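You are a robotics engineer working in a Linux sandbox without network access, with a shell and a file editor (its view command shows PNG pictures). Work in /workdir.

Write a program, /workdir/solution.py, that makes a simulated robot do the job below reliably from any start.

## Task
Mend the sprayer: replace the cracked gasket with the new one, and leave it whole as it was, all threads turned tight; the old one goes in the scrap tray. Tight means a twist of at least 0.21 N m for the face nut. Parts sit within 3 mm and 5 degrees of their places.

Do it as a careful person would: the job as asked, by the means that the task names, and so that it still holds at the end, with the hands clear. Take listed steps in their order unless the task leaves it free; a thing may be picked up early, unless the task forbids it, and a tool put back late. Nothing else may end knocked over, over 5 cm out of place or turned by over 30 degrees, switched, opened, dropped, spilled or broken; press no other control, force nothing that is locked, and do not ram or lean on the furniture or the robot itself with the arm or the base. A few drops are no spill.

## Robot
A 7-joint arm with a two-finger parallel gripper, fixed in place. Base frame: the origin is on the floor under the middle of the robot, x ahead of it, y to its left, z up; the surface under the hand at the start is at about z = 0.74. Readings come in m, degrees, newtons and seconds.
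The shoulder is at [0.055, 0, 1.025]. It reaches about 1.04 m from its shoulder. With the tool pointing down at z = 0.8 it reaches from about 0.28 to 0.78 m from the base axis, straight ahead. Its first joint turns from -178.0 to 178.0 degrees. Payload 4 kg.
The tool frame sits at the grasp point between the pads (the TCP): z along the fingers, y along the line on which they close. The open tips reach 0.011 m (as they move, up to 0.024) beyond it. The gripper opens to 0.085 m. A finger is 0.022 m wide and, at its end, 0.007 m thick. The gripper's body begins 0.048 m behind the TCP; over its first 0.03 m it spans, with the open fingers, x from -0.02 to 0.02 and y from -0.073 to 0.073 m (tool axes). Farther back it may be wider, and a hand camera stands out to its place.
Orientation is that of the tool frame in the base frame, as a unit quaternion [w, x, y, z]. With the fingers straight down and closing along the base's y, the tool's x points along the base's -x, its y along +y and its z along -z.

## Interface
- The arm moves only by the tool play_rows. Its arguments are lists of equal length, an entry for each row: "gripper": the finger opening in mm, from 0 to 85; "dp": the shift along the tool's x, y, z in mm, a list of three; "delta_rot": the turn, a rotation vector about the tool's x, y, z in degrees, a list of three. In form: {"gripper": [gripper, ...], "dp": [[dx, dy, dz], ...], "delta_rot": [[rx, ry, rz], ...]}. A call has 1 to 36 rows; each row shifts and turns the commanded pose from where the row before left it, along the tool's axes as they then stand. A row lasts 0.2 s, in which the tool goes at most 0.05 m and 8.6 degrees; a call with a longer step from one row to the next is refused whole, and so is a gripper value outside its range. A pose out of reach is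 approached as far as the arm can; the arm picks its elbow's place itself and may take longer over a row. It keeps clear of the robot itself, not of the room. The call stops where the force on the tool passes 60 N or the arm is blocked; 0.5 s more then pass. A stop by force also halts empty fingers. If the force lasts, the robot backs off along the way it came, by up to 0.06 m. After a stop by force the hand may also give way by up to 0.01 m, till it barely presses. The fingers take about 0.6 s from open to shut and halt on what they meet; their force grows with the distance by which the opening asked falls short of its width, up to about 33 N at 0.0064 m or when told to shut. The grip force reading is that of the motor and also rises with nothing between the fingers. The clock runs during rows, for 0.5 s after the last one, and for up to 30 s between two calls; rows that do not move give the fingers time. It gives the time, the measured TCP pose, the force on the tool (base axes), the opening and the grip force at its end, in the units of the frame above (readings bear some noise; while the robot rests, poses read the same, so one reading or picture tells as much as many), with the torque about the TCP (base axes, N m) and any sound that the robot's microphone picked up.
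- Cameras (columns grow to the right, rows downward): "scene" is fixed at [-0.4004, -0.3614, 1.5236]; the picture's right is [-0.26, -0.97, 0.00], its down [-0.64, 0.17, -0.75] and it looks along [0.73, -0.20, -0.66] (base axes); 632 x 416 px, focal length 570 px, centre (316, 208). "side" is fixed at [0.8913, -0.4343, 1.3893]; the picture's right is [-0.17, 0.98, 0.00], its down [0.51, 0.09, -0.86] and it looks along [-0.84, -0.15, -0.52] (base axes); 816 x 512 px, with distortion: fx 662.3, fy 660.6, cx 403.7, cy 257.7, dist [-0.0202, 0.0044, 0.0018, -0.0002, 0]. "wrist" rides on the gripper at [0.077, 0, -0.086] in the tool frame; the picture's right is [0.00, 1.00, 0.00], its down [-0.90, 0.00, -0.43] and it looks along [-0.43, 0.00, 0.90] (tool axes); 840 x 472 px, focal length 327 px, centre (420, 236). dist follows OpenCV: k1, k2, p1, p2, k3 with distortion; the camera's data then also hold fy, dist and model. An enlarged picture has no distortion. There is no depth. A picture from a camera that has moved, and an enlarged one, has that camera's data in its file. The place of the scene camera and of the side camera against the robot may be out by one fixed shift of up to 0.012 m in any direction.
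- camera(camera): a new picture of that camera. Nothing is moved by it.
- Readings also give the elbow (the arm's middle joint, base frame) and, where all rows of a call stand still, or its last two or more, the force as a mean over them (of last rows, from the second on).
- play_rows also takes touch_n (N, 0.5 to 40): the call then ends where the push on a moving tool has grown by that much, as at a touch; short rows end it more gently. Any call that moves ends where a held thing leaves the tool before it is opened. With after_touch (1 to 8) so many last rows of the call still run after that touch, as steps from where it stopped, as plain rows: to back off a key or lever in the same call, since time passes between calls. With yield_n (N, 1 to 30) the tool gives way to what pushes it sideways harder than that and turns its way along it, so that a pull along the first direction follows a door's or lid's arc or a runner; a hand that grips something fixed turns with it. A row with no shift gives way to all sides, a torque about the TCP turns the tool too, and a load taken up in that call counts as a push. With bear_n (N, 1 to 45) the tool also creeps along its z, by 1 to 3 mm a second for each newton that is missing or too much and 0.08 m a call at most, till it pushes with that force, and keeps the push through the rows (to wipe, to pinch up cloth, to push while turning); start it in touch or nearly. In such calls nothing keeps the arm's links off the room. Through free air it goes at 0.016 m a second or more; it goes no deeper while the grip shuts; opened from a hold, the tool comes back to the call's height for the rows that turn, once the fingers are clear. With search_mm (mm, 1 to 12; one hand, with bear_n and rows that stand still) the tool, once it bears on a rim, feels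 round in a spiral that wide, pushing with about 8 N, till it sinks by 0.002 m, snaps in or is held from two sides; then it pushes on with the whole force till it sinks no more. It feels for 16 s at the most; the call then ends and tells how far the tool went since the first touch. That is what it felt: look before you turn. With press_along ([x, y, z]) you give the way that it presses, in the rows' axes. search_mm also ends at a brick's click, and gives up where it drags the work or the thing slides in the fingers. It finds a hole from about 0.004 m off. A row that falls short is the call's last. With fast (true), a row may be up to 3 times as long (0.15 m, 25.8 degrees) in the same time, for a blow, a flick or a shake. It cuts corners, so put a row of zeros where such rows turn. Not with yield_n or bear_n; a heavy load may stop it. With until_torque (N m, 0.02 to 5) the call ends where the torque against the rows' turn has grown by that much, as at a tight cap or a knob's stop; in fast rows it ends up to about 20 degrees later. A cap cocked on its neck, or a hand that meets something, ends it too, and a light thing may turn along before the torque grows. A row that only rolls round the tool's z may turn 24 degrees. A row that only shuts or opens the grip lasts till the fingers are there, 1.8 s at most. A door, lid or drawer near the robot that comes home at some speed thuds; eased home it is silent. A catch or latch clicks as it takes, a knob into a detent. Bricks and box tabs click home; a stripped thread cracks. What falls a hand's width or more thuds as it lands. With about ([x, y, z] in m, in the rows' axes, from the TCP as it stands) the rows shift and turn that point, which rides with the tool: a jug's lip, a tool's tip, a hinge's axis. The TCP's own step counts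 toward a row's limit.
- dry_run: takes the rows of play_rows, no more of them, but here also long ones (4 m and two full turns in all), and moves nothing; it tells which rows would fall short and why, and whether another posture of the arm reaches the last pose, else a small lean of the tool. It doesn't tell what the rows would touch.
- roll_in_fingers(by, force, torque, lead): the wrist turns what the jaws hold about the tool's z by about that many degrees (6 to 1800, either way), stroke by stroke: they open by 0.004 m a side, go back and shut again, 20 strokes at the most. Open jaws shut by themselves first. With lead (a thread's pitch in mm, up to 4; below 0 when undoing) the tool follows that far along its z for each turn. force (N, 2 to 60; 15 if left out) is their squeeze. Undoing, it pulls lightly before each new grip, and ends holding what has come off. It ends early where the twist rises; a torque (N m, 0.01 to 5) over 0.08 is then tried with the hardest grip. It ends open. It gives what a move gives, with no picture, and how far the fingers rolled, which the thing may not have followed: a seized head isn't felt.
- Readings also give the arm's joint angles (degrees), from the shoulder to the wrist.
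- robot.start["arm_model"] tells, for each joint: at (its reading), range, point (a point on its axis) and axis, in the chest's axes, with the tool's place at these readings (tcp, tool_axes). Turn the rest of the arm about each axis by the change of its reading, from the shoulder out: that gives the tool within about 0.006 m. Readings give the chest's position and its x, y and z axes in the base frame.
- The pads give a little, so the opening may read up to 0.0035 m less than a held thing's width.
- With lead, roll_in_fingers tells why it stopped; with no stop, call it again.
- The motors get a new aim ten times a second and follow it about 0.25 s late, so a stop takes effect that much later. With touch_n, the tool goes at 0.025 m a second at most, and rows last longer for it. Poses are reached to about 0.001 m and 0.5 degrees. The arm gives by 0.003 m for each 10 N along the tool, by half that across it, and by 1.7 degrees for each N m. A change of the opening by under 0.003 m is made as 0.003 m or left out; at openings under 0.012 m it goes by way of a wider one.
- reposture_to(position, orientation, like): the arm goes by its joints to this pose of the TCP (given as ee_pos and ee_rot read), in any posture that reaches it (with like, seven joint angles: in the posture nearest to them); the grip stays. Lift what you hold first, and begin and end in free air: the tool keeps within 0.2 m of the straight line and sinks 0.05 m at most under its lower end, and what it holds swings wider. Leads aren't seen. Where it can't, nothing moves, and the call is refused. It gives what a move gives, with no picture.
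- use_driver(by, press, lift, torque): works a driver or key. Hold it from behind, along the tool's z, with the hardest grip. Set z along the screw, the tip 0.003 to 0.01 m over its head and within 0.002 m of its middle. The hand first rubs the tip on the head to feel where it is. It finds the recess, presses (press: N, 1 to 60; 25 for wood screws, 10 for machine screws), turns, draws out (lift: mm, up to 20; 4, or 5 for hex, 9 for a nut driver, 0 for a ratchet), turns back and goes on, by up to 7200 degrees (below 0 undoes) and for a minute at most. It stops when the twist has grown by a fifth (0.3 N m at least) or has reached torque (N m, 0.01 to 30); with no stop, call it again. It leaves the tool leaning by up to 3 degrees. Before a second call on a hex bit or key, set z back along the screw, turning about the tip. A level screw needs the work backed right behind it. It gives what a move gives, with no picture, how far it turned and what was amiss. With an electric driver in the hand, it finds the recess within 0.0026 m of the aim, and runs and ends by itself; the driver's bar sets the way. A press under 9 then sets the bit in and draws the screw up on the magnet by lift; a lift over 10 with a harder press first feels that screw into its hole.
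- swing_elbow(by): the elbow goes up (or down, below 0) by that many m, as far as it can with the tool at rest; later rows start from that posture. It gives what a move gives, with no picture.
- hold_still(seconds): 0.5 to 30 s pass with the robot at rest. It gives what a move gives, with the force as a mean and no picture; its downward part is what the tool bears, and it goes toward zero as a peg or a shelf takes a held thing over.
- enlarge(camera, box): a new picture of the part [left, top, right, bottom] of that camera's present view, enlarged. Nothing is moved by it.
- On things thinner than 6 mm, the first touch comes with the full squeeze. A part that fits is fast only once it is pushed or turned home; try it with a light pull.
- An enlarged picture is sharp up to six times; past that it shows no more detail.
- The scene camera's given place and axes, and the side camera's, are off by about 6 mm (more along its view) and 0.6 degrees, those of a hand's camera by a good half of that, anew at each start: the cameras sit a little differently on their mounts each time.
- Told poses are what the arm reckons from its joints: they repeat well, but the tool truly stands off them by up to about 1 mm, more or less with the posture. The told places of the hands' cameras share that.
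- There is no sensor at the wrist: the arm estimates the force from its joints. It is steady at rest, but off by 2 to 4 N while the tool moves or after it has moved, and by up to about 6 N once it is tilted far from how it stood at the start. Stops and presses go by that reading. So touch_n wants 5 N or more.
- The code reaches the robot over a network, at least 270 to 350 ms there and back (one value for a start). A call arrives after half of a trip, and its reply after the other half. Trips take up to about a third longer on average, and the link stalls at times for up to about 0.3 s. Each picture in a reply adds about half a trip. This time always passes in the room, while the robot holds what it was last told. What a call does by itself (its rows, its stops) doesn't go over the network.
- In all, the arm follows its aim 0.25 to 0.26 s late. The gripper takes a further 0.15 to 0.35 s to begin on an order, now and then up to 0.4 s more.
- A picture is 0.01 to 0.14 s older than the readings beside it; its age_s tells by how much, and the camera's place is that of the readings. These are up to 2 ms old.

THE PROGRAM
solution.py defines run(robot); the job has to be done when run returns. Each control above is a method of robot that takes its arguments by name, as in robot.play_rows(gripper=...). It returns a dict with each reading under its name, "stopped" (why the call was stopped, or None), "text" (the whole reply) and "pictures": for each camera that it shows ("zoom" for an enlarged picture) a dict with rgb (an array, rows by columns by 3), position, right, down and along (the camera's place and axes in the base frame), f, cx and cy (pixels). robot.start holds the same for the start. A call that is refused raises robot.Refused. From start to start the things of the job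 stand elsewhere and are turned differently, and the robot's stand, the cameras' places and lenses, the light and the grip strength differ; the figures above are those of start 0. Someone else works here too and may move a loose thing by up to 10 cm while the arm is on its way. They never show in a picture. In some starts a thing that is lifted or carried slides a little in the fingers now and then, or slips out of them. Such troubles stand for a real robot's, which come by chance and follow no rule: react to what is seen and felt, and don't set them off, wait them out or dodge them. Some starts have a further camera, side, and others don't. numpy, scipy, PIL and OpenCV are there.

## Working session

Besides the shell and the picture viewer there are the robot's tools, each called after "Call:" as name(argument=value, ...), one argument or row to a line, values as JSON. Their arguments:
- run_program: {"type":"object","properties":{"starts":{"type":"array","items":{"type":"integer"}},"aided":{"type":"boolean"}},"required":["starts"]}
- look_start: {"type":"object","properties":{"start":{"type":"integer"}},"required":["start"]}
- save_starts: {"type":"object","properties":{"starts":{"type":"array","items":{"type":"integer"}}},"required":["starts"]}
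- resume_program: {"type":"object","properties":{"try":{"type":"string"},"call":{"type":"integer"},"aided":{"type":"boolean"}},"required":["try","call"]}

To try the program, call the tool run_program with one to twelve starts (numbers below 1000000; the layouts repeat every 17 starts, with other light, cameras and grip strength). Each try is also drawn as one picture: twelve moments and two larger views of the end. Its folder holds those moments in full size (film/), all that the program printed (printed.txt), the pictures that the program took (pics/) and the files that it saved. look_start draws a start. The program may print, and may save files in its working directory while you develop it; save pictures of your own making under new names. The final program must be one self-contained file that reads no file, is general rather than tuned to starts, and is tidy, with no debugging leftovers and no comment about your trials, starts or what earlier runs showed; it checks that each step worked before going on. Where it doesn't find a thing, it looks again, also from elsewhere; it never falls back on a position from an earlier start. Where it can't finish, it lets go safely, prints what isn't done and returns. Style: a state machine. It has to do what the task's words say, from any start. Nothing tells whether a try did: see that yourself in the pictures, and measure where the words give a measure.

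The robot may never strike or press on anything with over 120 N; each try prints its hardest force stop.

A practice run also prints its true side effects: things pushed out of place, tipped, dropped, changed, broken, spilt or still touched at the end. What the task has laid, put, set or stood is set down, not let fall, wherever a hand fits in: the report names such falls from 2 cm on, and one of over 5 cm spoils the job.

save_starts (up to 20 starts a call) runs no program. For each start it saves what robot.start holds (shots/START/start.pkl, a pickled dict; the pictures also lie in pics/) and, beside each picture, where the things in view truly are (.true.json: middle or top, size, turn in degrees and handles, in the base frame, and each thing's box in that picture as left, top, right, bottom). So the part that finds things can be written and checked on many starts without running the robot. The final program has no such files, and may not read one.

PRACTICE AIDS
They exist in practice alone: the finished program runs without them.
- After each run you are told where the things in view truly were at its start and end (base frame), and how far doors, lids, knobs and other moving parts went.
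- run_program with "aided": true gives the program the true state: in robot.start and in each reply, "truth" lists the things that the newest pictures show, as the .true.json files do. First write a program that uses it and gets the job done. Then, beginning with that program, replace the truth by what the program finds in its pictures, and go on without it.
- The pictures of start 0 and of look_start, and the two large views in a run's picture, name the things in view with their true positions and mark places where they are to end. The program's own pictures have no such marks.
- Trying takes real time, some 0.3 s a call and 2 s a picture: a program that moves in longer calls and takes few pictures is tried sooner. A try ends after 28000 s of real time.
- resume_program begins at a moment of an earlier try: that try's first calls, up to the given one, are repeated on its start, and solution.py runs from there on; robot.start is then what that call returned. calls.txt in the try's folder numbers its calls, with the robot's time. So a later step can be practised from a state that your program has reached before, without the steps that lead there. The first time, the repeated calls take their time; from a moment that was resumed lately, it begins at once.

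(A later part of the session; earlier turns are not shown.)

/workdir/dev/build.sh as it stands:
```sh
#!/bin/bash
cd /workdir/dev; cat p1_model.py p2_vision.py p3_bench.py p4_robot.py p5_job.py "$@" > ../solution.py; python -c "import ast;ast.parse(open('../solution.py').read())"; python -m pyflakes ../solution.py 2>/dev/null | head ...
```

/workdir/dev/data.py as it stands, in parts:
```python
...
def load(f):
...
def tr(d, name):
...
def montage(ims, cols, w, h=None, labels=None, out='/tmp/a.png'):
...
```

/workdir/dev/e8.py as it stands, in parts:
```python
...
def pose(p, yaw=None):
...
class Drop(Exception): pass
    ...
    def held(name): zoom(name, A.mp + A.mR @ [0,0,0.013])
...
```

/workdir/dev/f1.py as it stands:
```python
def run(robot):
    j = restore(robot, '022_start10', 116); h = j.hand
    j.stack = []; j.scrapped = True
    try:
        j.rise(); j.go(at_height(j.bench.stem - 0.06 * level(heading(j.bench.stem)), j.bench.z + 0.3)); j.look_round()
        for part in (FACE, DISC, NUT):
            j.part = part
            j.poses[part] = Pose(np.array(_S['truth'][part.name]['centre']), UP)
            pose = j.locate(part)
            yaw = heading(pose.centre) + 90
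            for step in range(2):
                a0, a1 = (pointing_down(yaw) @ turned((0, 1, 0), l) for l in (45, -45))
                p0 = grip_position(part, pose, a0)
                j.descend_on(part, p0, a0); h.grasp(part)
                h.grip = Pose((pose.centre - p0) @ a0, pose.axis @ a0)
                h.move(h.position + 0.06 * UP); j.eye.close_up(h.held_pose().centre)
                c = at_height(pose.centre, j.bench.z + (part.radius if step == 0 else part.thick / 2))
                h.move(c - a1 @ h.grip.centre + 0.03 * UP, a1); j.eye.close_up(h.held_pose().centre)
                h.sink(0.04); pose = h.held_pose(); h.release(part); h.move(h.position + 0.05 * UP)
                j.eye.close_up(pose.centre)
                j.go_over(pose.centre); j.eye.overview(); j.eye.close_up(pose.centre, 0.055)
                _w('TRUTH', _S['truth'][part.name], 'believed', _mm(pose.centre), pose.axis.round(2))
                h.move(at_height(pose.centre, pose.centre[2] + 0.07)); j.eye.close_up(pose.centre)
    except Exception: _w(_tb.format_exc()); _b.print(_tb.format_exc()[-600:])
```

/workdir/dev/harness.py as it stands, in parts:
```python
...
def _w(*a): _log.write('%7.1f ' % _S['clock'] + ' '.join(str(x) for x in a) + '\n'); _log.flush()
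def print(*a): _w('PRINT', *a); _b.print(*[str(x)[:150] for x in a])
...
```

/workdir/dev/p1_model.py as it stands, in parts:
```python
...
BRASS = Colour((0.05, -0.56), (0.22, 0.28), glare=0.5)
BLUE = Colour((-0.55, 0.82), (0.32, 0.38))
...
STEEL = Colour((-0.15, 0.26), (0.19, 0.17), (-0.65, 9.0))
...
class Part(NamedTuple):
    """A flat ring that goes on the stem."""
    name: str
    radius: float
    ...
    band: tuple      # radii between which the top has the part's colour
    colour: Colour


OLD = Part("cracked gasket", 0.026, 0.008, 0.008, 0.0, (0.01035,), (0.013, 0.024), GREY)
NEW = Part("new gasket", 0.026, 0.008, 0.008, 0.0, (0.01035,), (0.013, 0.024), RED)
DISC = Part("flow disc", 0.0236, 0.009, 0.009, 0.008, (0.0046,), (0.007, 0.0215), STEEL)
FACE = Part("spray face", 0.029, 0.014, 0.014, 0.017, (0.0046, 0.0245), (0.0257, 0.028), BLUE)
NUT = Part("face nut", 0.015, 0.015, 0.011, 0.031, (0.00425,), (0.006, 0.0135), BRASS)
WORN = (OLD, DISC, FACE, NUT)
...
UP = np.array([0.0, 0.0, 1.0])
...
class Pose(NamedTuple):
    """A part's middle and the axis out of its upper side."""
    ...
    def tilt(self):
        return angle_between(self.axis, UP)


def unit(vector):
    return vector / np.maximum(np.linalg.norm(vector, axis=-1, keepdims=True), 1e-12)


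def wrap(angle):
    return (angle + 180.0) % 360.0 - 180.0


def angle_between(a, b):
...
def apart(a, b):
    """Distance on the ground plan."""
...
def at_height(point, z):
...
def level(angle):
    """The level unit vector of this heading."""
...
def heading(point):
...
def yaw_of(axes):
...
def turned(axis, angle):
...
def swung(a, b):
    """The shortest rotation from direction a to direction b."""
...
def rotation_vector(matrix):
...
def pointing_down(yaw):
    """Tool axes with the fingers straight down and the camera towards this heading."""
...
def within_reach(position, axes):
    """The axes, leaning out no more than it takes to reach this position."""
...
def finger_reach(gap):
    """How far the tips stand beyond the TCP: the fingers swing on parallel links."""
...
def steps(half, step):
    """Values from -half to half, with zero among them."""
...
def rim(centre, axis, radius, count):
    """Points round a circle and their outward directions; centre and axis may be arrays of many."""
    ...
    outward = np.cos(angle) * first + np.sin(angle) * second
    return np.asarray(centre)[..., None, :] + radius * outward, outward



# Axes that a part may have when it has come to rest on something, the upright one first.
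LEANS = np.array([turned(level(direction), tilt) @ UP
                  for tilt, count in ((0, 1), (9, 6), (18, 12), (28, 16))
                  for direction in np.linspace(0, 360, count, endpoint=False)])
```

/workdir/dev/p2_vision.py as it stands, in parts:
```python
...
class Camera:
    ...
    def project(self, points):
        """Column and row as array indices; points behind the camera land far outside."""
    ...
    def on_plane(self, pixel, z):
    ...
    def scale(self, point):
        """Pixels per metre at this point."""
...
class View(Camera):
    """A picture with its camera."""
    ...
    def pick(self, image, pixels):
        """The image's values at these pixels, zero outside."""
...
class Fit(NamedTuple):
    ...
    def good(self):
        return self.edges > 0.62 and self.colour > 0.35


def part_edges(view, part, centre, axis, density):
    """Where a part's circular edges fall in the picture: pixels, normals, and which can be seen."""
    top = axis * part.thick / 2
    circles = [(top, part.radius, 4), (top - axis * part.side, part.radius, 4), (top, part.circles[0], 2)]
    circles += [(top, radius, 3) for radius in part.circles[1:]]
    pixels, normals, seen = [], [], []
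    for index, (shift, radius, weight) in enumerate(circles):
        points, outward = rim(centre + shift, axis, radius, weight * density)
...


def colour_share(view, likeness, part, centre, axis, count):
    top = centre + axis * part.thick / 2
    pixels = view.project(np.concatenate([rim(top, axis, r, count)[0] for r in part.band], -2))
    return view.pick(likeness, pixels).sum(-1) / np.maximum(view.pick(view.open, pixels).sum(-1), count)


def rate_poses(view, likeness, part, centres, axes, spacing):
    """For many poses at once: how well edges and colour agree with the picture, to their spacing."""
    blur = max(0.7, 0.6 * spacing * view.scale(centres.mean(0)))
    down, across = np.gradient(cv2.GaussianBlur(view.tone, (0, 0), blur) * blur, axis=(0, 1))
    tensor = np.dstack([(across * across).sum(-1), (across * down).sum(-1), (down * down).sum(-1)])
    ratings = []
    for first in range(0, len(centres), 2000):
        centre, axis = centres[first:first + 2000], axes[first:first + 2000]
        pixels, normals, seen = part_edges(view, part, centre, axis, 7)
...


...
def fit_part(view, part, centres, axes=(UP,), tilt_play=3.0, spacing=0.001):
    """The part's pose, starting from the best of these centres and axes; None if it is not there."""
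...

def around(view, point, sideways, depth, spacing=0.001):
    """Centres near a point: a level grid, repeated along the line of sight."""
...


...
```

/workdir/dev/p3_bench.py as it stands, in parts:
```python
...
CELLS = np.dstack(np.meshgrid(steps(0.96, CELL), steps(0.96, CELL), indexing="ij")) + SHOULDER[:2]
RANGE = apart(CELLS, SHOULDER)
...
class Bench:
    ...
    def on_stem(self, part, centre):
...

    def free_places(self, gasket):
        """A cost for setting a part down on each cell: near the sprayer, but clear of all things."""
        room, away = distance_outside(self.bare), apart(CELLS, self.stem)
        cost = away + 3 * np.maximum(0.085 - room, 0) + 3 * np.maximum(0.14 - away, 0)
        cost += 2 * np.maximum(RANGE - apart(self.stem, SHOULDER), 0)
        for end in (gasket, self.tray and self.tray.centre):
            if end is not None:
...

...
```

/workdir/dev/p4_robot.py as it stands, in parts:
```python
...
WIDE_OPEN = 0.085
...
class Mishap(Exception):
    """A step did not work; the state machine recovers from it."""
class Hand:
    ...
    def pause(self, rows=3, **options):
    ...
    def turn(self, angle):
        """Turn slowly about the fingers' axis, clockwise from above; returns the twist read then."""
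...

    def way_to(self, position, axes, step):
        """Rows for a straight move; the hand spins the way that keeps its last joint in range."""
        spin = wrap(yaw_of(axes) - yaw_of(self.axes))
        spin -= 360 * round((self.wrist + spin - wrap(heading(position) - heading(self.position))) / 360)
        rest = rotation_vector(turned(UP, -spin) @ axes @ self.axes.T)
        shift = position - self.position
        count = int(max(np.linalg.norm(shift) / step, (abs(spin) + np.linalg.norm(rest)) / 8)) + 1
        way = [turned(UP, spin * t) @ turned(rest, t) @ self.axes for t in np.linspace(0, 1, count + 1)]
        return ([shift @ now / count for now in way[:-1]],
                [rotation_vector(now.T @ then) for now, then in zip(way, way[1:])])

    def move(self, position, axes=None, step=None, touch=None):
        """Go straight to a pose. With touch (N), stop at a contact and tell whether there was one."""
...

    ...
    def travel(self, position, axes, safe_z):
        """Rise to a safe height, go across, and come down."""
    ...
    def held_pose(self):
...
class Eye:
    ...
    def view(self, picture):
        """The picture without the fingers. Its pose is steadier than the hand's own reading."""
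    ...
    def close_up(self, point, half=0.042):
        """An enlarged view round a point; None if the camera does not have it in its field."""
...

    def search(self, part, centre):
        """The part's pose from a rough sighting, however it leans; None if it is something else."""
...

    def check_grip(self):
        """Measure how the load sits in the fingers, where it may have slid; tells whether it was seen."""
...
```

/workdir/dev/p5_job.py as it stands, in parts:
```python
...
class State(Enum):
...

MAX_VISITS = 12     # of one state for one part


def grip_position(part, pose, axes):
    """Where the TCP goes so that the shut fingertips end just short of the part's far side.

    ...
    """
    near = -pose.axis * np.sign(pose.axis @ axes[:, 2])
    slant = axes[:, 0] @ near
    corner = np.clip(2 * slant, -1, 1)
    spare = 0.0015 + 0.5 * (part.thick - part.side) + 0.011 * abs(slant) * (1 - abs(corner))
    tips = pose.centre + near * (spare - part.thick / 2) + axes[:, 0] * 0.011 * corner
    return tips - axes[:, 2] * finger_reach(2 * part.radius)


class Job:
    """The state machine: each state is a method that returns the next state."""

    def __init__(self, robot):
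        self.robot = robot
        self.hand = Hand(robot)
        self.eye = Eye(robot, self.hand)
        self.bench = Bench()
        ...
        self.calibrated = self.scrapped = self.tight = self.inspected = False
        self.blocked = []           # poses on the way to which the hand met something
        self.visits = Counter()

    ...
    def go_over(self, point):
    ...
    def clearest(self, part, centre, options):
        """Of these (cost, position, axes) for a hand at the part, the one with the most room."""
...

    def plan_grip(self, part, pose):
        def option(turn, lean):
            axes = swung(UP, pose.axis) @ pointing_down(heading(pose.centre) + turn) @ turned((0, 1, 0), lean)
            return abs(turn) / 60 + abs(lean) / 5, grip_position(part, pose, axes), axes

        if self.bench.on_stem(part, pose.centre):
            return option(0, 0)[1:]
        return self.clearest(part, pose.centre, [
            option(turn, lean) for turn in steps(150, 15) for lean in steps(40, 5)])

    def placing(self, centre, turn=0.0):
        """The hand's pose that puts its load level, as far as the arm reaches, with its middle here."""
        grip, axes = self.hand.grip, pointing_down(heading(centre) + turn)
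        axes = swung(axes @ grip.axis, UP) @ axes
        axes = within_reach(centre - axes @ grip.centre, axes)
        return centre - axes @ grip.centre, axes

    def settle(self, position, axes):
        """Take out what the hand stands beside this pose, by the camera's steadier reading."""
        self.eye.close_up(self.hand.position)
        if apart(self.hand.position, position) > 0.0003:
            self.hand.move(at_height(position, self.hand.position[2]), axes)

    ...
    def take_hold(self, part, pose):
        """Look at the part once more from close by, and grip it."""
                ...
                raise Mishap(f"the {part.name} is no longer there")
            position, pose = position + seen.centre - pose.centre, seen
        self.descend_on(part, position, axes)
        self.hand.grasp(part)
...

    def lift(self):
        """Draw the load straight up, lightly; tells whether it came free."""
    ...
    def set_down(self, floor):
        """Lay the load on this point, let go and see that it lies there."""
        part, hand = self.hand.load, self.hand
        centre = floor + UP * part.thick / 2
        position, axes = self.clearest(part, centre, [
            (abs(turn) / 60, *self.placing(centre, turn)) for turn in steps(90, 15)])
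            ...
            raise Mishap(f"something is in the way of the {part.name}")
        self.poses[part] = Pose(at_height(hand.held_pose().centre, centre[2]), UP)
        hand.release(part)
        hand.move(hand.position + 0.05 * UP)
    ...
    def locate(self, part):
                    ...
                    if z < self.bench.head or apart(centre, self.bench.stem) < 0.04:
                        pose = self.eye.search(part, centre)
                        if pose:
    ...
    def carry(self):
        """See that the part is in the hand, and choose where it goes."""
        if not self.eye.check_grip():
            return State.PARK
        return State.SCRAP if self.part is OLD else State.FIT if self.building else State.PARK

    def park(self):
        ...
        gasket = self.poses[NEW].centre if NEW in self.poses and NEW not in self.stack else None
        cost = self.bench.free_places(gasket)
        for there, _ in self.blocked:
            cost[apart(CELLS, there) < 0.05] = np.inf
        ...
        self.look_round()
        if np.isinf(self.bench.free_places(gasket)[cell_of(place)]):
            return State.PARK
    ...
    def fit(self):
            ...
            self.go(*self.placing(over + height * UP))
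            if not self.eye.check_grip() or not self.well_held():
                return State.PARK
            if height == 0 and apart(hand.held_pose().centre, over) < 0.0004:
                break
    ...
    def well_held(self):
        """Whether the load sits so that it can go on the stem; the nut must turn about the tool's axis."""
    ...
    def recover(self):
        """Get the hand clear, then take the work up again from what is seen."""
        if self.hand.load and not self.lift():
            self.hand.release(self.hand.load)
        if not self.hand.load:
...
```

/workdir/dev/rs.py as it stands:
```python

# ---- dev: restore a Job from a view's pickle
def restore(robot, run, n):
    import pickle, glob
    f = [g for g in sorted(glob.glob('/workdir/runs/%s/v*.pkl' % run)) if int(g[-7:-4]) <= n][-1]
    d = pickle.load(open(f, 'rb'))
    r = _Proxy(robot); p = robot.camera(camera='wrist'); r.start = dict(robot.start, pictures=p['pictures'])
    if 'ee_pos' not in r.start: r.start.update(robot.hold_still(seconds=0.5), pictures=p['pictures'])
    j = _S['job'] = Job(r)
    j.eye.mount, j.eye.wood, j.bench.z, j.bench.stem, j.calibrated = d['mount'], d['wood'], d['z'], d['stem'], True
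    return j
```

```bash
cd /workdir/runs; cut -c1-200 023_start10/log.txt | head -20
```

```text
  408.0    #1 play 3  [25.5, -692.6, 924.3] j7 3.1 F [-0.9, 1.7, -1.2] Mz 0.02 gap 85.3 0.1 
  410.4    #2 play 8  [277.7, -558.6, 1040.1] j7 5.0 F [0.3, 0.6, -0.3] Mz -0.03 gap 85.3 0.0 
  410.4    #3 camera 
  410.4       reached [0.3, 0.4, 0.4] reading [-0.8, 0.1, 0.5]
  413.3    #4 play 5  [424.3, -525.3, 924.3] j7 4.2 F [0.3, 2.1, 0.7] Mz -0.08 gap 85.3 0.3 
  413.3    #5 camera 
  413.3       reached [0.3, -0.1, -0.2] reading [0.2, 0.8, 0.2]
  413.3    #6 enlarge [363, 126, 466, 229]
  413.3       fit spray face ok e0.99 c0.98 t0.5 [423.7, -525.3, 745.9] err [-0.3, 0.7, -1.1] tt 0   0.2s
  419.1    #7 play 17  [417.9, -527.9, 924.4] j7 103.9 F [-1.0, 1.0, 0.1] Mz -0.12 gap 73.9 0.1 
  420.7    #8 play 4  [420.6, -528.0, 793.2] j7 111.5 F [0.6, 1.9, 4.4] Mz -0.17 gap 73.9 0.1 
  422.2    #9 play 8 {'touch_n': 8} [420.1, -529.4, 791.2] j7 111.4 F [-0.8, 1.3, 1.5] Mz -0.14 gap 73.9 0.1 stopped in row 4: TOUCH
  422.2 Traceback (most recent call last):
  File "solution.py", line 1312, in run
    j.descend_on(part, p0, a0); h.grasp(part)
    ~~~~~~~~~~~~^^^^^^^^^^^^^^
  File "solution.py", line 880, in descend_on
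    raise Mishap(f"the fingers met something on their way to the {part.name}")
<run_path>.Mishap: the fingers met something on their way to the spray face
```

View /workdir/runs/023_start10/film.png

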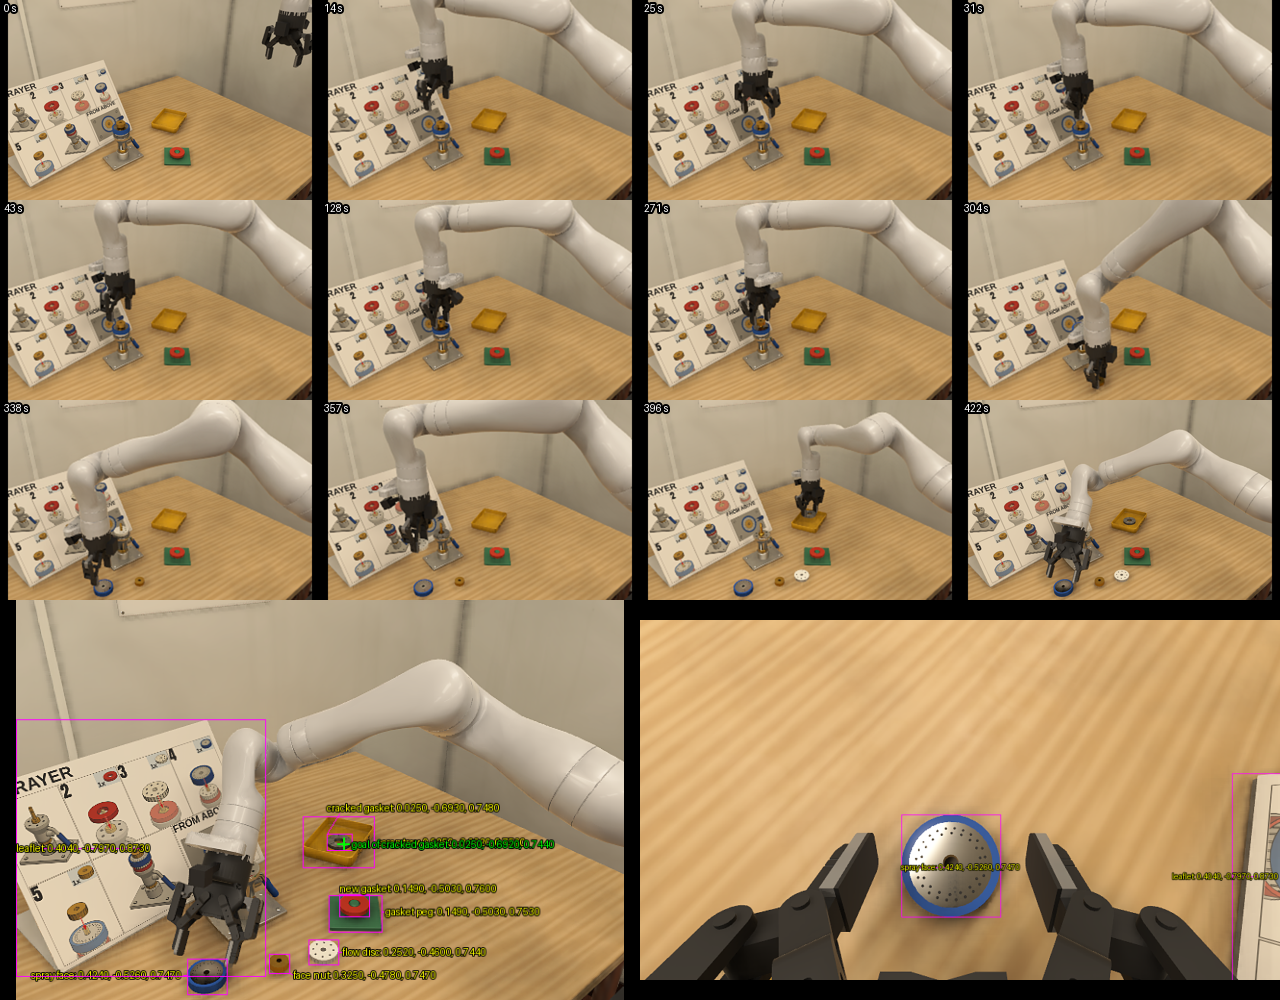

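```bash
cd /workdir/dev; python - <<'E'
s=open('f1.py').read()
s=s.replace("for part in (FACE, DISC, NUT):","for part, pl in ((FACE, (0.60, -0.36)), (DISC, (0.52, -0.33)), (NUT, (0.44, -0.30))):")
s=s.replace("            yaw = heading","            j.take_hold(part, pose); j.lift(); j.set_down(np.array([*pl, j.bench.z])); pose = j.poses[part]\n            yaw = heading")
open('f1.py','w').write(s)
E
./build.sh harness.py rs.py f1.py
```

```text
1323 ../solution.py
```

Call:
resume_program(
  try="022_start10",
  call=116,
  aided=true,
)

```text
start 10: the program ran to its end; ended at 477 s after 39 calls; force stops 0; side effects: none; picture: runs/024_start10/film.png
truly, at the start (base frame, m): new gasket middle [0.149, -0.503, 0.76], turned 141.0 degrees; flow disc middle [0.3, -0.615, 0.852], turned -180.0 degrees; spray face middle [0.3, -0.615, 0.864], turned -180.0 degrees; face nut middle [0.3, -0.615, 0.878], turned -180.0 degrees; cracked gasket middle [0.3, -0.615, 0.844], turned -180.0 degrees; scrap top [0.025, -0.691, 0.744], turned -152.0 degrees
truly, at the end (base frame, m): new gasket middle [0.149, -0.503, 0.76], turned 141.0 degrees; flow disc middle [0.252, -0.46, 0.744], turned -178.0 degrees; spray face middle [0.599, -0.358, 0.769], turned 146.0 degrees; face nut middle [0.325, -0.478, 0.747], turned -12.0 degrees; cracked gasket middle [0.025, -0.693, 0.748], turned 156.0 degrees; scrap top [0.025, -0.692, 0.744], turned -152.0 degrees
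^^^^^^^^^^^^
  File "solution.py", line 800, in go
    self.hand.travel(position, axes, self.safe_z)
    ~~~~~~~~~~~~~~~~^^^^^^^^^^^^^^^^^^^^^^^^^^^^^
  File "solution.py", line 632, in travel
    self.move(position, axes)
    ~~~~~~~~~^^^^^^^^^^^^^^^^
  File "solution.py", line 1271, in _mv
    _S['aim'] = None; r = _move(s, position, *a, **k); _S['aim'] = None if k.get('touch') else position; return r
                          ~~~~~^^^^^^^^^^^^^^^^^^^^^^
  File "solution.py", line 618, in move
    raise Mishap("the arm fell short of its aim")
<run_path>.Mishap: the arm fell short of its aim
```

```bash
cd /workdir/runs; grep "TRUTH\|enla\|came" 024_start10/log.txt | cut -c1-260 | grep -B6 TRUTH | grep -v "^--" | cut -c8-
```

```text
(no output)
```

```bash
cd /workdir/runs; sed "s/ F \[[^]]*\]//" 024_start10/log.txt | grep -v reached | cut -c1-200 | grep "#\|fit" | tail -18; cat 024_start10/calls.txt | tail -2
```

```text
  442.6       fit spray face ok e1.00 c0.99 t0.3 [601.7, -360.1, 745.9] err [-0.3, -0.1, -1.1] tt 0   0.1s
  444.6    #22 play 3  [601.0, -359.4, 925.2] j7 2.7 Mz 0.03 gap 75.2 0.0 
  449.1    #23 play 17  [597.9, -364.9, 923.2] j7 101.6 Mz -0.13 gap 75.2 0.0 
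  450.7    #24 play 4  [598.5, -363.1, 791.9] j7 109.1 Mz 0.04 gap 75.2 0.0 
  453.1    #25 play 8 {'touch_n': 8} [599.0, -364.3, 761.4] j7 110.8 Mz -0.14 gap 75.2 0.1 
  453.1    #26 enlarge [281, 199, 533, 451]
  454.6    #27 play 1  [598.5, -364.1, 761.6] j7 110.6 Mz -0.08 gap 75.2 0.1 
  456.8    #28 play 3  [598.2, -364.4, 761.9] j7 110.7 Mz 0.04 gap 56.7 40.5 
  458.2    #29 play 3  [598.4, -364.4, 821.3] j7 107.6 Mz -0.05 gap 56.7 40.7 
  458.2    #30 enlarge [300, 203, 518, 422]
  462.0    #31 play 12  [610.9, -345.7, 804.8] j7 63.3 Mz 0.04 gap 56.7 40.1 
  462.0    #32 enlarge [300, 203, 518, 422]
  467.2    #33 play 21 {'touch_n': 6} [610.6, -346.7, 772.4] j7 61.9 Mz -0.04 gap 56.5 37.6 stopped in row 20: TOUCH
  469.0    #34 play 3  [610.7, -346.7, 772.5] j7 61.9 Mz -0.03 gap 72.5 0.1 
  470.2    #35 play 2  [610.7, -346.6, 822.9] j7 64.6 Mz -0.1 gap 72.5 0.1 
  470.2    #36 enlarge [315, 98, 507, 291]
  472.1    #37 play 3  [610.2, -346.5, 924.5] j7 71.7 Mz 0.08 gap 72.5 0.0 
  477.3    #38 play 17  [606.4, -348.6, 923.4] j7 69.2 Mz 0.0 gap 72.5 0.0 out of reach, approached as far as the arm can: row 4 (row 4: joint 4, 6 at its end (1 is at the shoulder); short by 0.002 m 
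154 472.1 s play_rows
155 477.3 s play_rows
```

```bash
cd /workdir/dev; grep "#38" ../runs/024_start10/log.txt; cat > f2.py <<'E'
def run(robot):
    r = robot.hold_still(seconds=0.5); _b.print(r['joint angles'], r['elbow'], r['ee_pos'], r['ee_rot'])
    _b.print([(j['range']) for j in robot.start['arm_model']['joints']] if 'arm_model' in robot.start else '')
E
./build.sh harness.py rs.py f2.py; python - <<'E'
import pickle
d=pickle.load(open('/workdir/shots/0/start.pkl','rb')); print(d['arm_model'])
E
```

```text
  477.3    #38 play 17  [606.4, -348.6, 923.4] j7 69.2 F [0.5, 2.8, -2.2] Mz 0.0 gap 72.5 0.0 out of reach, approached as far as the arm can: row 4 (row 4: joint 4, 6 at its end (1 is at the shoulder); short by 0.002 m and 6.0 degrees)
1301 ../solution.py
{'at': [-86.21, 9.77, 20.89, 74.52, -3.51, 96.33, -73.56], 'range': [[-175.0, 175.0], [-126.0, 126.0], [-175.0, 175.0], [2.0, 145.0], [-175.0, 175.0], [-117.0, 117.0], [-175.0, 175.0]], 'point': [[0.06, 0.0, -0.1284], [0.0546, -0.0004, 0.0], [0.0506, -0.0364, 0.2073], [0.0591, -0.0739, 0.4143], [0.0065, -0.2744, 0.4369], [-0.0231, -0.3754, 0.4485], [-0.0229, -0.3755, 0.2811]], 'axis': [[0.0, 0.0, 1.0], [0.9978, 0.066, 0.0], [-0.0112, 0.1694, -0.9855], [0.9554, -0.289, -0.0605], [0.2814, 0.9532, -0.1103], [0.9591, -0.2831, 0.0003], [-0.0003, 0.0001, 1.0]], 'slides': [False, False, False, False, False, False, False], 'tcp': [-0.0229, -0.3755, 0.139], 'tool_axes': [[-1.0, 0.0001, -0.0003], [0.0001, 1.0, -0.0001], [0.0003, -0.0001, -1.0]]}
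```

Call:
resume_program(
  try="024_start10",
  call=155,
  aided=true,
)

```text
start 10: the program crashed; ended at 479 s after 1 calls; force stops 0; side effects: none; picture: runs/025_start10/film.png
truly, at the start (base frame, m): new gasket middle [0.149, -0.503, 0.76], turned 141.0 degrees; flow disc middle [0.3, -0.615, 0.852], turned -180.0 degrees; spray face middle [0.3, -0.615, 0.864], turned -180.0 degrees; face nut middle [0.3, -0.615, 0.878], turned -180.0 degrees; cracked gasket middle [0.3, -0.615, 0.844], turned -180.0 degrees; scrap top [0.025, -0.691, 0.744], turned -152.0 degrees
truly, at the end (base frame, m): new gasket middle [0.149, -0.503, 0.76], turned 141.0 degrees; flow disc middle [0.252, -0.46, 0.744], turned -178.0 degrees; spray face middle [0.599, -0.358, 0.769], turned 146.0 degrees; face nut middle [0.325, -0.478, 0.747], turned -12.0 degrees; cracked gasket middle [0.025, -0.693, 0.748], turned 156.0 degrees; scrap top [0.025, -0.692, 0.744], turned -152.0 degrees
[-18.1, 79.3, -76.2, 1.3, 110.8, 116.7, 69.2] [0.4489, -0.1381, 1.109] [0.6067, -0.3483, 0.923] [0.115, 0.889, 0.332, -0.293]
Traceback (most recent call last):
  File "solution.py", line 1301, in run
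    _b.print([(j['range']) for j in robot.start['arm_model']['joints']] if 'arm_model' in robot.start else '')
                                    ~~~~~~~~~~~~~~~~~~~~~~~~^^^^^^^^^^
KeyError: 'joints'
```

```bash
cd /workdir/dev; python - <<'E'
s=open('p4_robot.py').read()
a=s.index('    def way_to('); b=s.index('    def move(')
s=s[:a]+'''    def way_to(self, position, axes, step):
        """Rows for a straight move; the hand spins the way that keeps its last joint in range."""
        swing = swung(self.axes[:, 2], axes[:, 2])
        spin = yaw_of((swing @ self.axes).T @ axes)
        spin += 360 * round((self.wrist - spin - wrap(heading(position) - heading(self.position))) / 360)
        swing, shift = rotation_vector(swing), position - self.position
        count = int(max(np.linalg.norm(shift) / step, np.hypot(spin, np.linalg.norm(swing)) / 8)) + 1
        way = [turned(swing, t) @ self.axes @ turned(UP, spin * t) for t in np.linspace(0, 1, count + 1)]
        return ([shift @ now / count for now in way[:-1]],
                [rotation_vector(now.T @ then) for now, then in zip(way, way[1:])])

'''+s[b:]
open('p4_robot.py','w').write(s)
s=open('f1.py').read()
s=s.replace("((FACE, (0.60, -0.36)), (DISC, (0.52, -0.33)), (NUT, (0.44, -0.30)))","((FACE, (0.52, -0.33)), (DISC, (0.43, -0.36)), (NUT, (0.34, -0.40)))")
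open('f1.py','w').write(s)
E
./build.sh harness.py rs.py f1.py
```

```text
1323 ../solution.py
```

Call:
resume_program(
  try="022_start10",
  call=116,
  aided=true,
)

```text
start 10: the program ran to its end; ended at 710 s after 187 calls; force stops 0; side effects: none; picture: runs/026_start10/film.png
truly, at the start (base frame, m): new gasket middle [0.149, -0.503, 0.76], turned 141.0 degrees; flow disc middle [0.3, -0.615, 0.852], turned -180.0 degrees; spray face middle [0.3, -0.615, 0.864], turned -180.0 degrees; face nut middle [0.3, -0.615, 0.878], turned -180.0 degrees; cracked gasket middle [0.3, -0.615, 0.844], turned -180.0 degrees; scrap top [0.025, -0.691, 0.744], turned -152.0 degrees
truly, at the end (base frame, m): new gasket middle [0.149, -0.503, 0.76], turned 141.0 degrees; flow disc middle [0.43, -0.359, 0.744], turned 62.0 degrees; spray face middle [0.521, -0.33, 0.747], turned 70.0 degrees; face nut middle [0.341, -0.402, 0.747], turned -121.0 degrees; cracked gasket middle [0.025, -0.693, 0.748], turned 156.0 degrees; scrap top [0.025, -0.692, 0.744], turned -152.0 degrees; gasket peg middle [0.149, -0.503, 0.753], turned 141.0 degrees; leaflet middle [0.404, -0.797, 0.873], turned -170.0 degrees; scrap tray middle [0.025, -0.692, 0.752], turned -152.0 degrees
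```

```bash
cd /workdir/runs; grep "TRUTH\|enla\|came" 026_start10/log.txt | cut -c1-260 | grep -B5 TRUTH | grep -v "^--" | cut -c8- | sed 's/enlarge.*//' | tr -d '\n' | sed "s/'size[^]]*]//g; s/'foot[^}]*}//g; s/]  *#/]\n#/g"
```

```text
    #31     #33     #37     #40 camera     #41  TRUTH {'name': 'spray face', 'centre': [0.521, -0.329, 0.769], , 'yaw': 145.0, 'tilt': 90,  believed [520.4, -330.7, 766.4] [ 0.58  0.81 -0.  ]
#51     #53     #57     #60 camera     #61  TRUTH {'name': 'spray face', 'centre': [0.521, -0.33, 0.747], , 'yaw': 70.0, 'tilt': 180,  believed [521.0, -330.6, 748.2] [ 0.01 -0.   -1.  ]
#91     #93     #97     #100 camera     #101  TRUTH {'name': 'flow disc', 'centre': [0.431, -0.359, 0.764], , 'yaw': 136.0, 'tilt': 90,  believed [429.9, -359.5, 762.8] [0.69 0.72 0.  ]
#112     #114     #118     #121 camera     #122  TRUTH {'name': 'flow disc', 'centre': [0.43, -0.359, 0.744], , 'yaw': 62.0, 'tilt': 180,  believed [430.9, -359.4, 745.7] [-0. -0. -1.]
#153     #155     #159     #162 camera     #163  TRUTH {'name': 'face nut', 'centre': [0.346, -0.403, 0.754], , 'yaw': -55.0, 'tilt': 90,  believed [342.6, -400.0, 755.2] [ 0.82  0.58 -0.  ]
#174     #176     #180     #183 camera     #184  TRUTH {'name': 'face nut', 'centre': [0.341, -0.402, 0.747], , 'yaw': -121.0, 'tilt': 180,  believed [342.6, -401.1, 749.1] [ 0.   -0.01 -1.  ]
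```

```bash
cd /workdir/dev; python - <<'E'
from data import *
fs=[31,33,37,41,57,61,63, 91,93,97,101,118,122,124, 153,155,159,163,180,184,186]
import os
fs=[f if os.path.exists('../runs/026_start10/v%03d.pkl'%f) else f+1 for f in fs]
montage([load('../runs/026_start10/v%03d.pkl'%f)['rgb'] for f in fs],7,230,200,[str(f) for f in fs])
E
```

```text
(no output)
```

View /tmp/a.png

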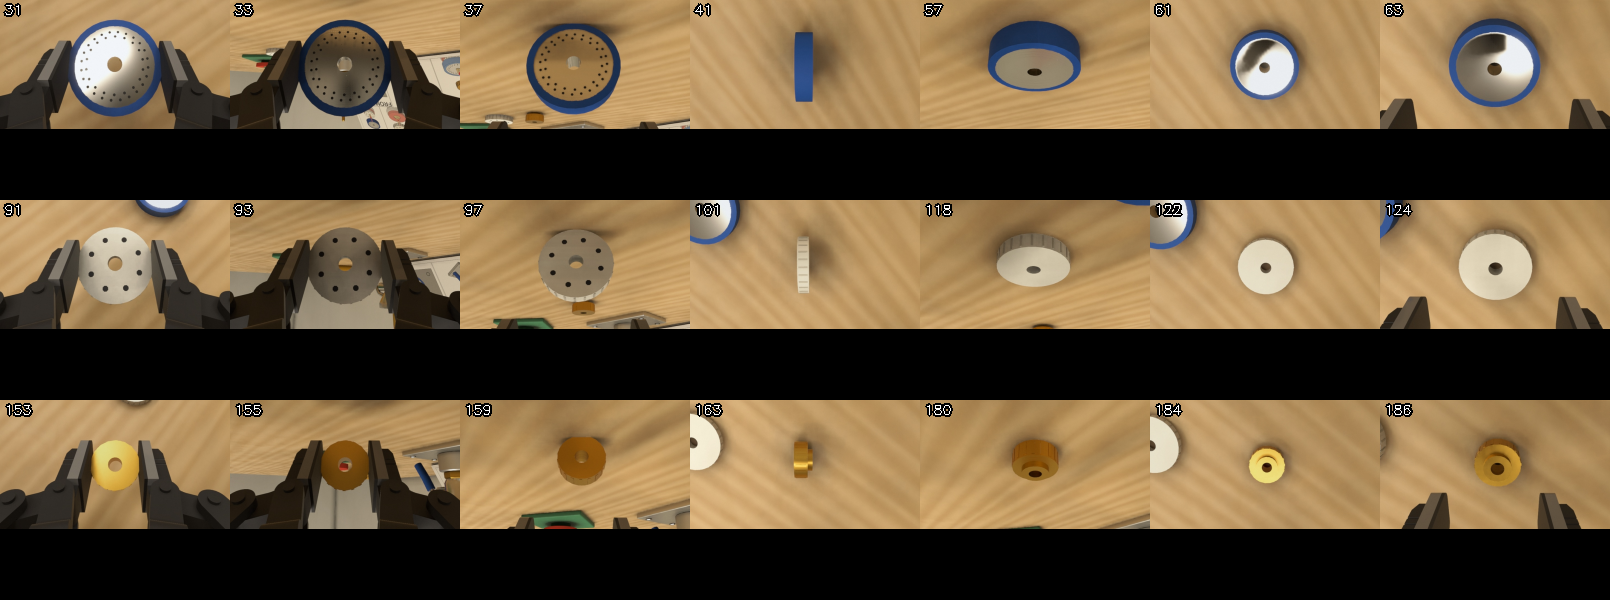

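```bash
cd /workdir/dev; cp -r /workdir/dev /workdir/dev_v1 2>/dev/null; python - <<'E'
from data import *
import sys
src=open('p1_model.py').read()+open('p2_vision.py').read()+open('p3_bench.py').read()+open('p4_robot.py').read()
exec(src)
ims=[]
for run,n,part in (('026_start10',31,FACE),('026_start10',91,DISC),('026_start10',186,NUT),('026_start10',184,NUT)):
    d=load('../runs/%s/v%03d.pkl'%(run,n)); v=View(d,d['wood'],d['mount']); t=tr(d,part.name)
    p=fit_part(v,part,around(v,np.array(t['centre']),0.004,0.008))
    print(part.name,p.centre-t['centre'])
    top=p.centre+p.axis*part.thick/2+(0.004*UP if part is NUT else 0)
    rs=np.arange(0.002,0.03,0.0001)
    px=np.array([v.project(rim(top,p.axis,r,600)[0]) for r in rs]).astype(np.float32)
    im=cv2.remap(d['rgb'],px[...,0],px[...,1],cv2.INTER_LINEAR)
    for r in range(5,30,5): cv2.putText(im,str(r),(2,int((r-2)*10)+4),0,0.4,(255,0,0),1); cv2.line(im,(20,int((r-2)*10)),(40,int((r-2)*10)),(255,0,0))
    ims.append(im)
montage(ims,2,600,280)
E
```

```text
spray face [-7.83821228e-04 -5.57535709e-05 -1.19835215e-03]
flow disc [-5.04420033e-04 -9.93861365e-05 -5.85986055e-04]
face nut [ 0.0003316   0.00017092 -0.00444846]
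face nut [ 0.00084275  0.00022116 -0.00290442]
```

View /tmp/a.png

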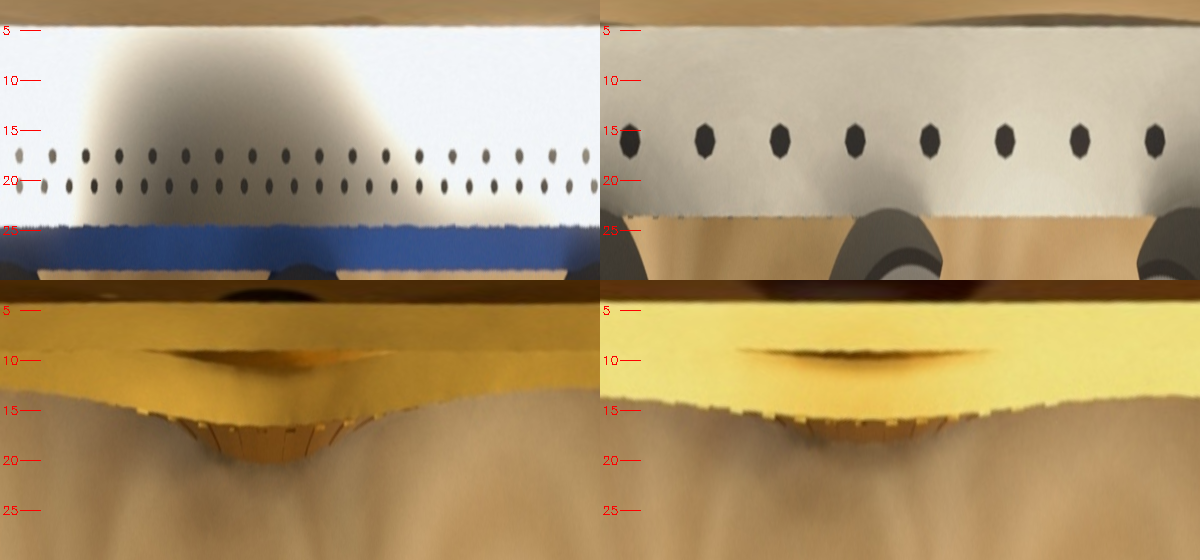

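```bash
cd /workdir/dev; python - <<'E'
def sub(f,*pairs):
    s=open(f).read()
    for a,b in zip(pairs[::2],pairs[1::2]):
        assert s.count(a)==1,(f,a,s.count(a)); s=s.replace(a,b)
    open(f,'w').write(s)
def between(f,a,b,new):
    s=open(f).read(); i=s.index(a); j=s.index(b,i); open(f,'w').write(s[:i]+new+s[j:])
open('ed.py','w').write('''def sub(f,*pairs):
    s=open(f).read()
    for a,b in zip(pairs[::2],pairs[1::2]):
        assert s.count(a)==1,(f,a,s.count(a)); s=s.replace(a,b)
    open(f,'w').write(s)
def between(f,a,b,new):
    s=open(f).read(); i=s.index(a); j=s.index(b,i) if b else len(s); open(f,'w').write(s[:i]+new+s[j:])
''')
sub('p1_model.py','''    colour: Colour


OLD''','''    colour: Colour
    marks: tuple = ()   # radii between which only one of its sides has small dark marks
    marked: int = 1     # that side: 1 for the upper one, with spray holes, -1 for the lower, with a neck


OLD''',
'(0.007, 0.0215), STEEL)','(0.007, 0.0215), STEEL, (0.015, 0.017))',
'(0.0257, 0.028), BLUE)','(0.0257, 0.028), BLUE,\n            (0.017, 0.021))',
'(0.006, 0.0135), BRASS)','(0.006, 0.0135), BRASS, (0.007, 0.01), -1)',
'''        return angle_between(self.axis, UP)
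''','''        return angle_between(self.axis, UP)

    @property
    def on_edge(self):
        return abs(self.axis[2]) < 0.5

    @property
    def upside_down(self):
        return self.axis[2] <= -0.5
''',
'''radius * outward, outward



''','''radius * outward, outward


''')
open('p1_model.py','a').write('''ON_EDGE = np.array([level(direction) for direction in range(0, 180, 10)])


''')
sub('p2_vision.py','return self.edges > 0.62 and self.colour > 0.35','return self.edges > max(0.62, 1 - self.colour / 2) and self.colour > 0.35')
between('p2_vision.py','def part_edges(','    pixels, normals, seen = [], [], []','''def part_edges(view, part, centre, axis, density):
    """Where a part's circular edges fall in the picture: pixels, normals, and which can be seen."""
    front = axis * np.copysign(1, ((view.origin - centre) * axis).sum(-1, keepdims=True))
    body, end = axis * (part.thick - part.side) / 2, front * part.thick / 2
    circles = [(body + front * part.side / 2, part.radius, 4), (body - front * part.side / 2, part.radius, 4),
               (end, part.circles[0], 2), *((end, radius, 3) for radius in part.circles[1:])]
''')
between('p2_vision.py','def colour_share(','def rate_poses(','''def colour_share(view, likeness, part, centre, axis, count):
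    """How much the part has its colour where the light falls: on top, or on its wall if it stands on edge."""
    body = centre + axis * (part.thick - part.side) / 2
    top = body + axis * np.sign(axis[..., 2:]) * part.side / 2
    top = np.concatenate([rim(top, axis, radius, count)[0] for radius in part.band], -2)
    across = unit(np.cross(axis, UP + unit(view.origin - centre)))[..., None, :]
    angle = np.linspace(-0.9, 0.9, 2 * count)[:, None]
    wall = np.sin(angle) * across + np.cos(angle) * np.cross(across, axis[..., None, :])
    on_edge = np.abs(axis[..., None, 2:]) < 0.5
    pixels = view.project(np.where(on_edge, body[..., None, :] + part.radius * wall, top))
    return view.pick(likeness, pixels).sum(-1) / np.maximum(view.pick(view.open, pixels).sum(-1), count)


''')
sub('p2_vision.py','def around(view,','''def mark_share(view, part, pose):
    """The share of the part's top, all round, that has small dark marks."""
    size = 2 * int(0.0025 * view.scale(pose.centre)) + 3
    dark = cv2.morphologyEx(cv2.GaussianBlur(view.tone.mean(-1), (0, 0), 1), cv2.MORPH_BLACKHAT,
                            cv2.getStructuringElement(cv2.MORPH_ELLIPSE, (size, size))) * view.open
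    top = pose.centre + pose.axis * part.thick / 2
    rings = [rim(top, pose.axis, radius, 180)[0] for radius in np.linspace(*part.marks, 9)]
    return np.mean(view.pick(dark, view.project(np.array(rings))).max(0) > 0.1)


def turned_over(part, pose):
    """The pose with the other side up and the part's wide body where it is."""
    return Pose(pose.centre + pose.axis * (part.thick - part.side), -pose.axis)


def around(view,''')
E
cat > sd.py <<'E'
from data import *
import sys,glob,collections,re
from multiprocessing import Pool
exec(open('p1_model.py').read()+open('p2_vision.py').read()+open('p3_bench.py').read()+open('p4_robot.py').read())
def job(f):
    d=load(f); out=[]
    if d['f']<400 or d['stem'] is None: return out
    v=View(d,d['wood'],d['mount'])
    for part in (FACE,DISC,NUT):
        t=tr(d,part.name)
        if not t or t['centre'][2]>0.765 or t['tilt'] not in (0,180): continue
        c=np.array(t['centre']); px=v.project(c); h,w=d['rgb'].shape[:2]
        if abs(px[0]-w/2)>w/6 or abs(px[1]-h/2)>h/6 or v.origin[2]<0.98 or d['gap']<2*part.radius+0.01: continue
        p=fit_part(v,part,around(v,c,0.004,0.008))
        if p: out.append((part.name,t['tilt'],mark_share(v,part,p),f))
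    return out
if __name__=='__main__':
    fs=[f for g in sys.argv[1:] for f in glob.glob('../runs/%s_start*/v*.pkl'%g)]
    R=collections.defaultdict(list)
    for o in Pool(8).map(job,fs,20):
        for n,t,s,f in o: R[n,t].append((round(s,2),f[8:-4]))
    for k in sorted(R): a=sorted(R[k]); print(k,len(a),a[:2],a[len(a)//2][0],a[-2:])
E
nproc; time python sd.py 019 022 026
```

```text
2
('face nut', 0) 23 [(np.float64(0.0), '019_start1/v204'), (np.float64(0.0), '019_start2/v195')] 0.0 [(np.float64(0.0), '022_start9/v227'), (np.float64(0.0), '026_start10/v128')]
('face nut', 180) 1 [(np.float64(0.42), '026_start10/v184')] 0.42 [(np.float64(0.42), '026_start10/v184')]
('flow disc', 0) 26 [(np.float64(0.24), '022_start13/v084'), (np.float64(0.31), '019_start1/v139')] 0.31 [(np.float64(0.32), '026_start10/v067'), (np.float64(0.33), '022_start19/v140')]
('flow disc', 180) 1 [(np.float64(0.0), '026_start10/v122')] 0.0 [(np.float64(0.0), '026_start10/v122')]
('spray face', 0) 23 [(np.float64(0.53), '019_start3/v162'), (np.float64(0.54), '022_start18/v091')] 0.58 [(np.float64(0.62), '022_start19/v168'), (np.float64(0.63), '019_start7/v173')]
('spray face', 180) 1 [(np.float64(0.04), '026_start10/v061')] 0.04 [(np.float64(0.04), '026_start10/v061')]
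real	0m32.195s
user	1m1.891s
sys	0m1.543s
```

```bash
cd /workdir/dev; python - <<'E'
from ed import *
between('p4_robot.py','    def search(self, part, centre):','    def check_grip(','''    def search(self, part, centre, floor):
        """The part's pose from a rough sighting, however it rests; None if it is something else."""
        view = self.close_up(centre, 0.06)
        if not view:
            return None
        standing = view.on_plane(view.project(centre), floor + part.radius)
        pose = (fit_part(view, part, around(view, centre, 0.009, 0.02))
                or fit_part(view, part, around(view, centre, 0.012, 0.016, 0.002), LEANS, 20, 0.002)
                or fit_part(view, part, around(view, standing, 0.024, 0.008, 0.002), ON_EDGE, 6, 0.002))
        if pose and pose.on_edge and pose.axis @ level(heading(pose.centre)) > 0:
            return turned_over(part, pose)
        return pose

    def shows_underside(self, part, pose):
        """Whether a part that was taken to lie upright lies the other way up."""
        if not part.marks or pose.on_edge or pose.upside_down:
            return False
        return (mark_share(self.close_up(pose.centre), part, pose) > 0.15) != (part.marked > 0)

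''')
sub('p3_bench.py','''    def free_places(self, gasket):
        """A cost for setting a part down on each cell: near the sprayer, but clear of all things."""
''','''    def occupy(self, part, centre):
        self.bare[apart(CELLS, centre) < part.radius] = False

    def free_places(self, gasket, aslant):
        """A cost for setting a part down on each cell: near the sprayer, but clear of all things.

        A slanting hand needs more room, and a place nearer to the robot.
        """
''','''        for end in (gasket''','''        cost += aslant * 10 * (np.maximum(0.25 - away, 0) + np.maximum(RANGE - 0.47, 0))
        for end in (gasket''')
between('p5_job.py','    near = -pose.axis * np.sign','class Job:','''    near = -pose.axis * np.sign(pose.axis @ axes[:, 2])
    half_tip = 0.011 * axes[:, 0] * np.sign(axes[:, 0] @ near)
    spare = 0.0015 + 0.5 * (part.thick - part.side)
    rise = min(half_tip @ near, part.thick - spare - 0.005)
    aside = half_tip * (1 - (rise + 1e-9) / (half_tip @ near + 1e-9))
    tips = pose.centre + near * (spare + rise - part.thick / 2) + aside
    return tips - axes[:, 2] * finger_reach(2 * part.radius)


def resting(axis):
    """The axis that a part so turned is given on the bench: upright, or else on edge."""
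    return UP if axis[2] > 0 else unit(axis * [1, 1, 0])


''')
between('p5_job.py','    def plan_grip(','    def settle(','''    def plan_grip(self, part, pose):
        """The hand's pose for the grip. Taken aslant, a part can be given a quarter turn."""
        near = -pose.axis if pose.upside_down else pose.axis

        def option(turn, lean):
            axes = swung(UP, near) @ pointing_down(heading(pose.centre) + turn) @ turned((0, 1, 0), lean)
            too_flat = max(angle_between(axes[:, 2], -UP) - SLANT, 0)
            return abs(turn) / 60 + abs(lean) / 5 + too_flat, grip_position(part, pose, axes), axes

        if self.bench.on_stem(part, pose.centre):
            return option(0, 0)[1:]
        leans = (SLANT,) if pose.upside_down else steps(SLANT, 5)
        return self.clearest(part, pose.centre, [option(*each) for each in product(steps(150, 10), leans)])

    def placing(self, centre, turn=0.0):
        """The hand's pose that brings its load to rest, as far as the arm reaches, with its middle here."""
        grip, axes = self.hand.grip, pointing_down(heading(centre) + turn)
        axes = swung(axes @ grip.axis, resting(axes @ grip.axis)) @ axes
        axes = within_reach(centre - axes @ grip.centre, axes)
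        return centre - axes @ grip.centre, axes

''')
sub('p5_job.py','MAX_VISITS = 12     # of one state for one part\n','MAX_VISITS = 12     # of one state for one part\nSLANT = 45          # the most that the hand leans\n',
'''        self.hand.travel(position, axes, self.safe_z)''','''        aslant = max(axes[2, 2], self.hand.axes[2, 2]) > -0.9
        self.hand.travel(position, axes, self.safe_z + 0.04 * aslant)''',
'''        self.blocked = []  ''','''        self.fallen = set()         # parts that may have tumbled
        self.blocked = []  ''',
'''            position, pose = position + seen.centre - pose.centre, seen
''','''            if part in self.fallen and self.eye.shows_underside(part, seen):
                self.poses[part] = turned_over(part, seen)
                return self.take_hold(part, self.poses[part])
            position, pose = position + seen.centre - pose.centre, seen
''',
'''        centre = floor + UP * part.thick / 2
''','''        centre = floor + UP * (part.radius if hand.grip.axis[2] > 0 else part.thick / 2)
''',
'''        self.poses[part] = Pose(at_height(hand.held_pose().centre, centre[2]), UP)
''','''        held = hand.held_pose()
        self.poses[part] = Pose(at_height(held.centre, centre[2]), resting(held.axis) if held.on_edge else UP)
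        self.bench.occupy(part, held.centre)
''',
'self.eye.search(part, centre)','self.eye.search(part, centre, self.bench.z)',
'''        if not self.eye.check_grip():
            return State.PARK
        return State.SCRAP''','''        if not self.eye.check_grip() or not self.well_held():
            return State.PARK
        return State.SCRAP''',
'''        cost = self.bench.free_places(gasket)
''','''        aslant = angle_between(self.hand.grip.axis, -UP) > 25
        cost = self.bench.free_places(gasket, aslant)
''','self.bench.free_places(gasket)[cell_of','self.bench.free_places(gasket, aslant)[cell_of',
'''        if self.hand.load and not self.lift():
''','''        self.fallen.add(self.part)
        if self.hand.load and not self.lift():
''')
sub('p5_job.py','''resting(held.axis) if held.on_edge else UP)''','''unit(held.axis * [1, 1, 0]) if held.on_edge else UP)''')
E
cat > drop.py <<'E'

# ---- dev: let parts fall on purpose, to practise the recovery
import random as _rnd
MAX_VISITS = 40
_D = dict(n=0, per={})
_carry = Job.carry
def _c(s):
    nxt = _carry(s); h = s.hand; part = h.load
    _rnd.seed(repr((round(s.bench.stem[0], 6), _D['n'], _S['n'])))
    key = part.name, s.scrapped
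    if s.well_held() and _D['per'].get(key, 0) < 1 and _rnd.random() < 0.75:
        _D['n'] += 1; _D['per'][key] = _D['per'].get(key, 0) + 1
        kind = _rnd.random(); d = level(_rnd.uniform(0, 360))
        if kind < 0.8: p = s.bench.stem + d * _rnd.uniform(0.005, 0.05); w = 'stem %.0f' % (1000 * apart(p, s.bench.stem))
        elif kind < 0.92: p = s.bench.tray.centre + d * _rnd.uniform(0.04, 0.08); w = 'tray'
        else: p = _S['truth']['gasket peg']['centre'] + d * _rnd.uniform(0.0, 0.04); w = 'peg'
        s.go_over(p); _w('PRINT DROP', w); h.opening = WIDE_OPEN; h.load = None; h.pause(6)
        raise Mishap('dropped')
    return nxt
Job.carry = _c
_ms = mark_share
def mark_share(v, part, pose):
    r = _ms(v, part, pose); _w('PRINT marks %.2f tt %s' % (r, _S['truth'].get(part.name, {}).get('tilt'))); return r
_b_print = _b.print
def print(*a):
    _w('PRINT', *a)
    if str(a[0]).startswith(('Done', 'Not')): _b_print(*a)
E
./build.sh harness.py drop.py
```

```text
1390 ../solution.py
```

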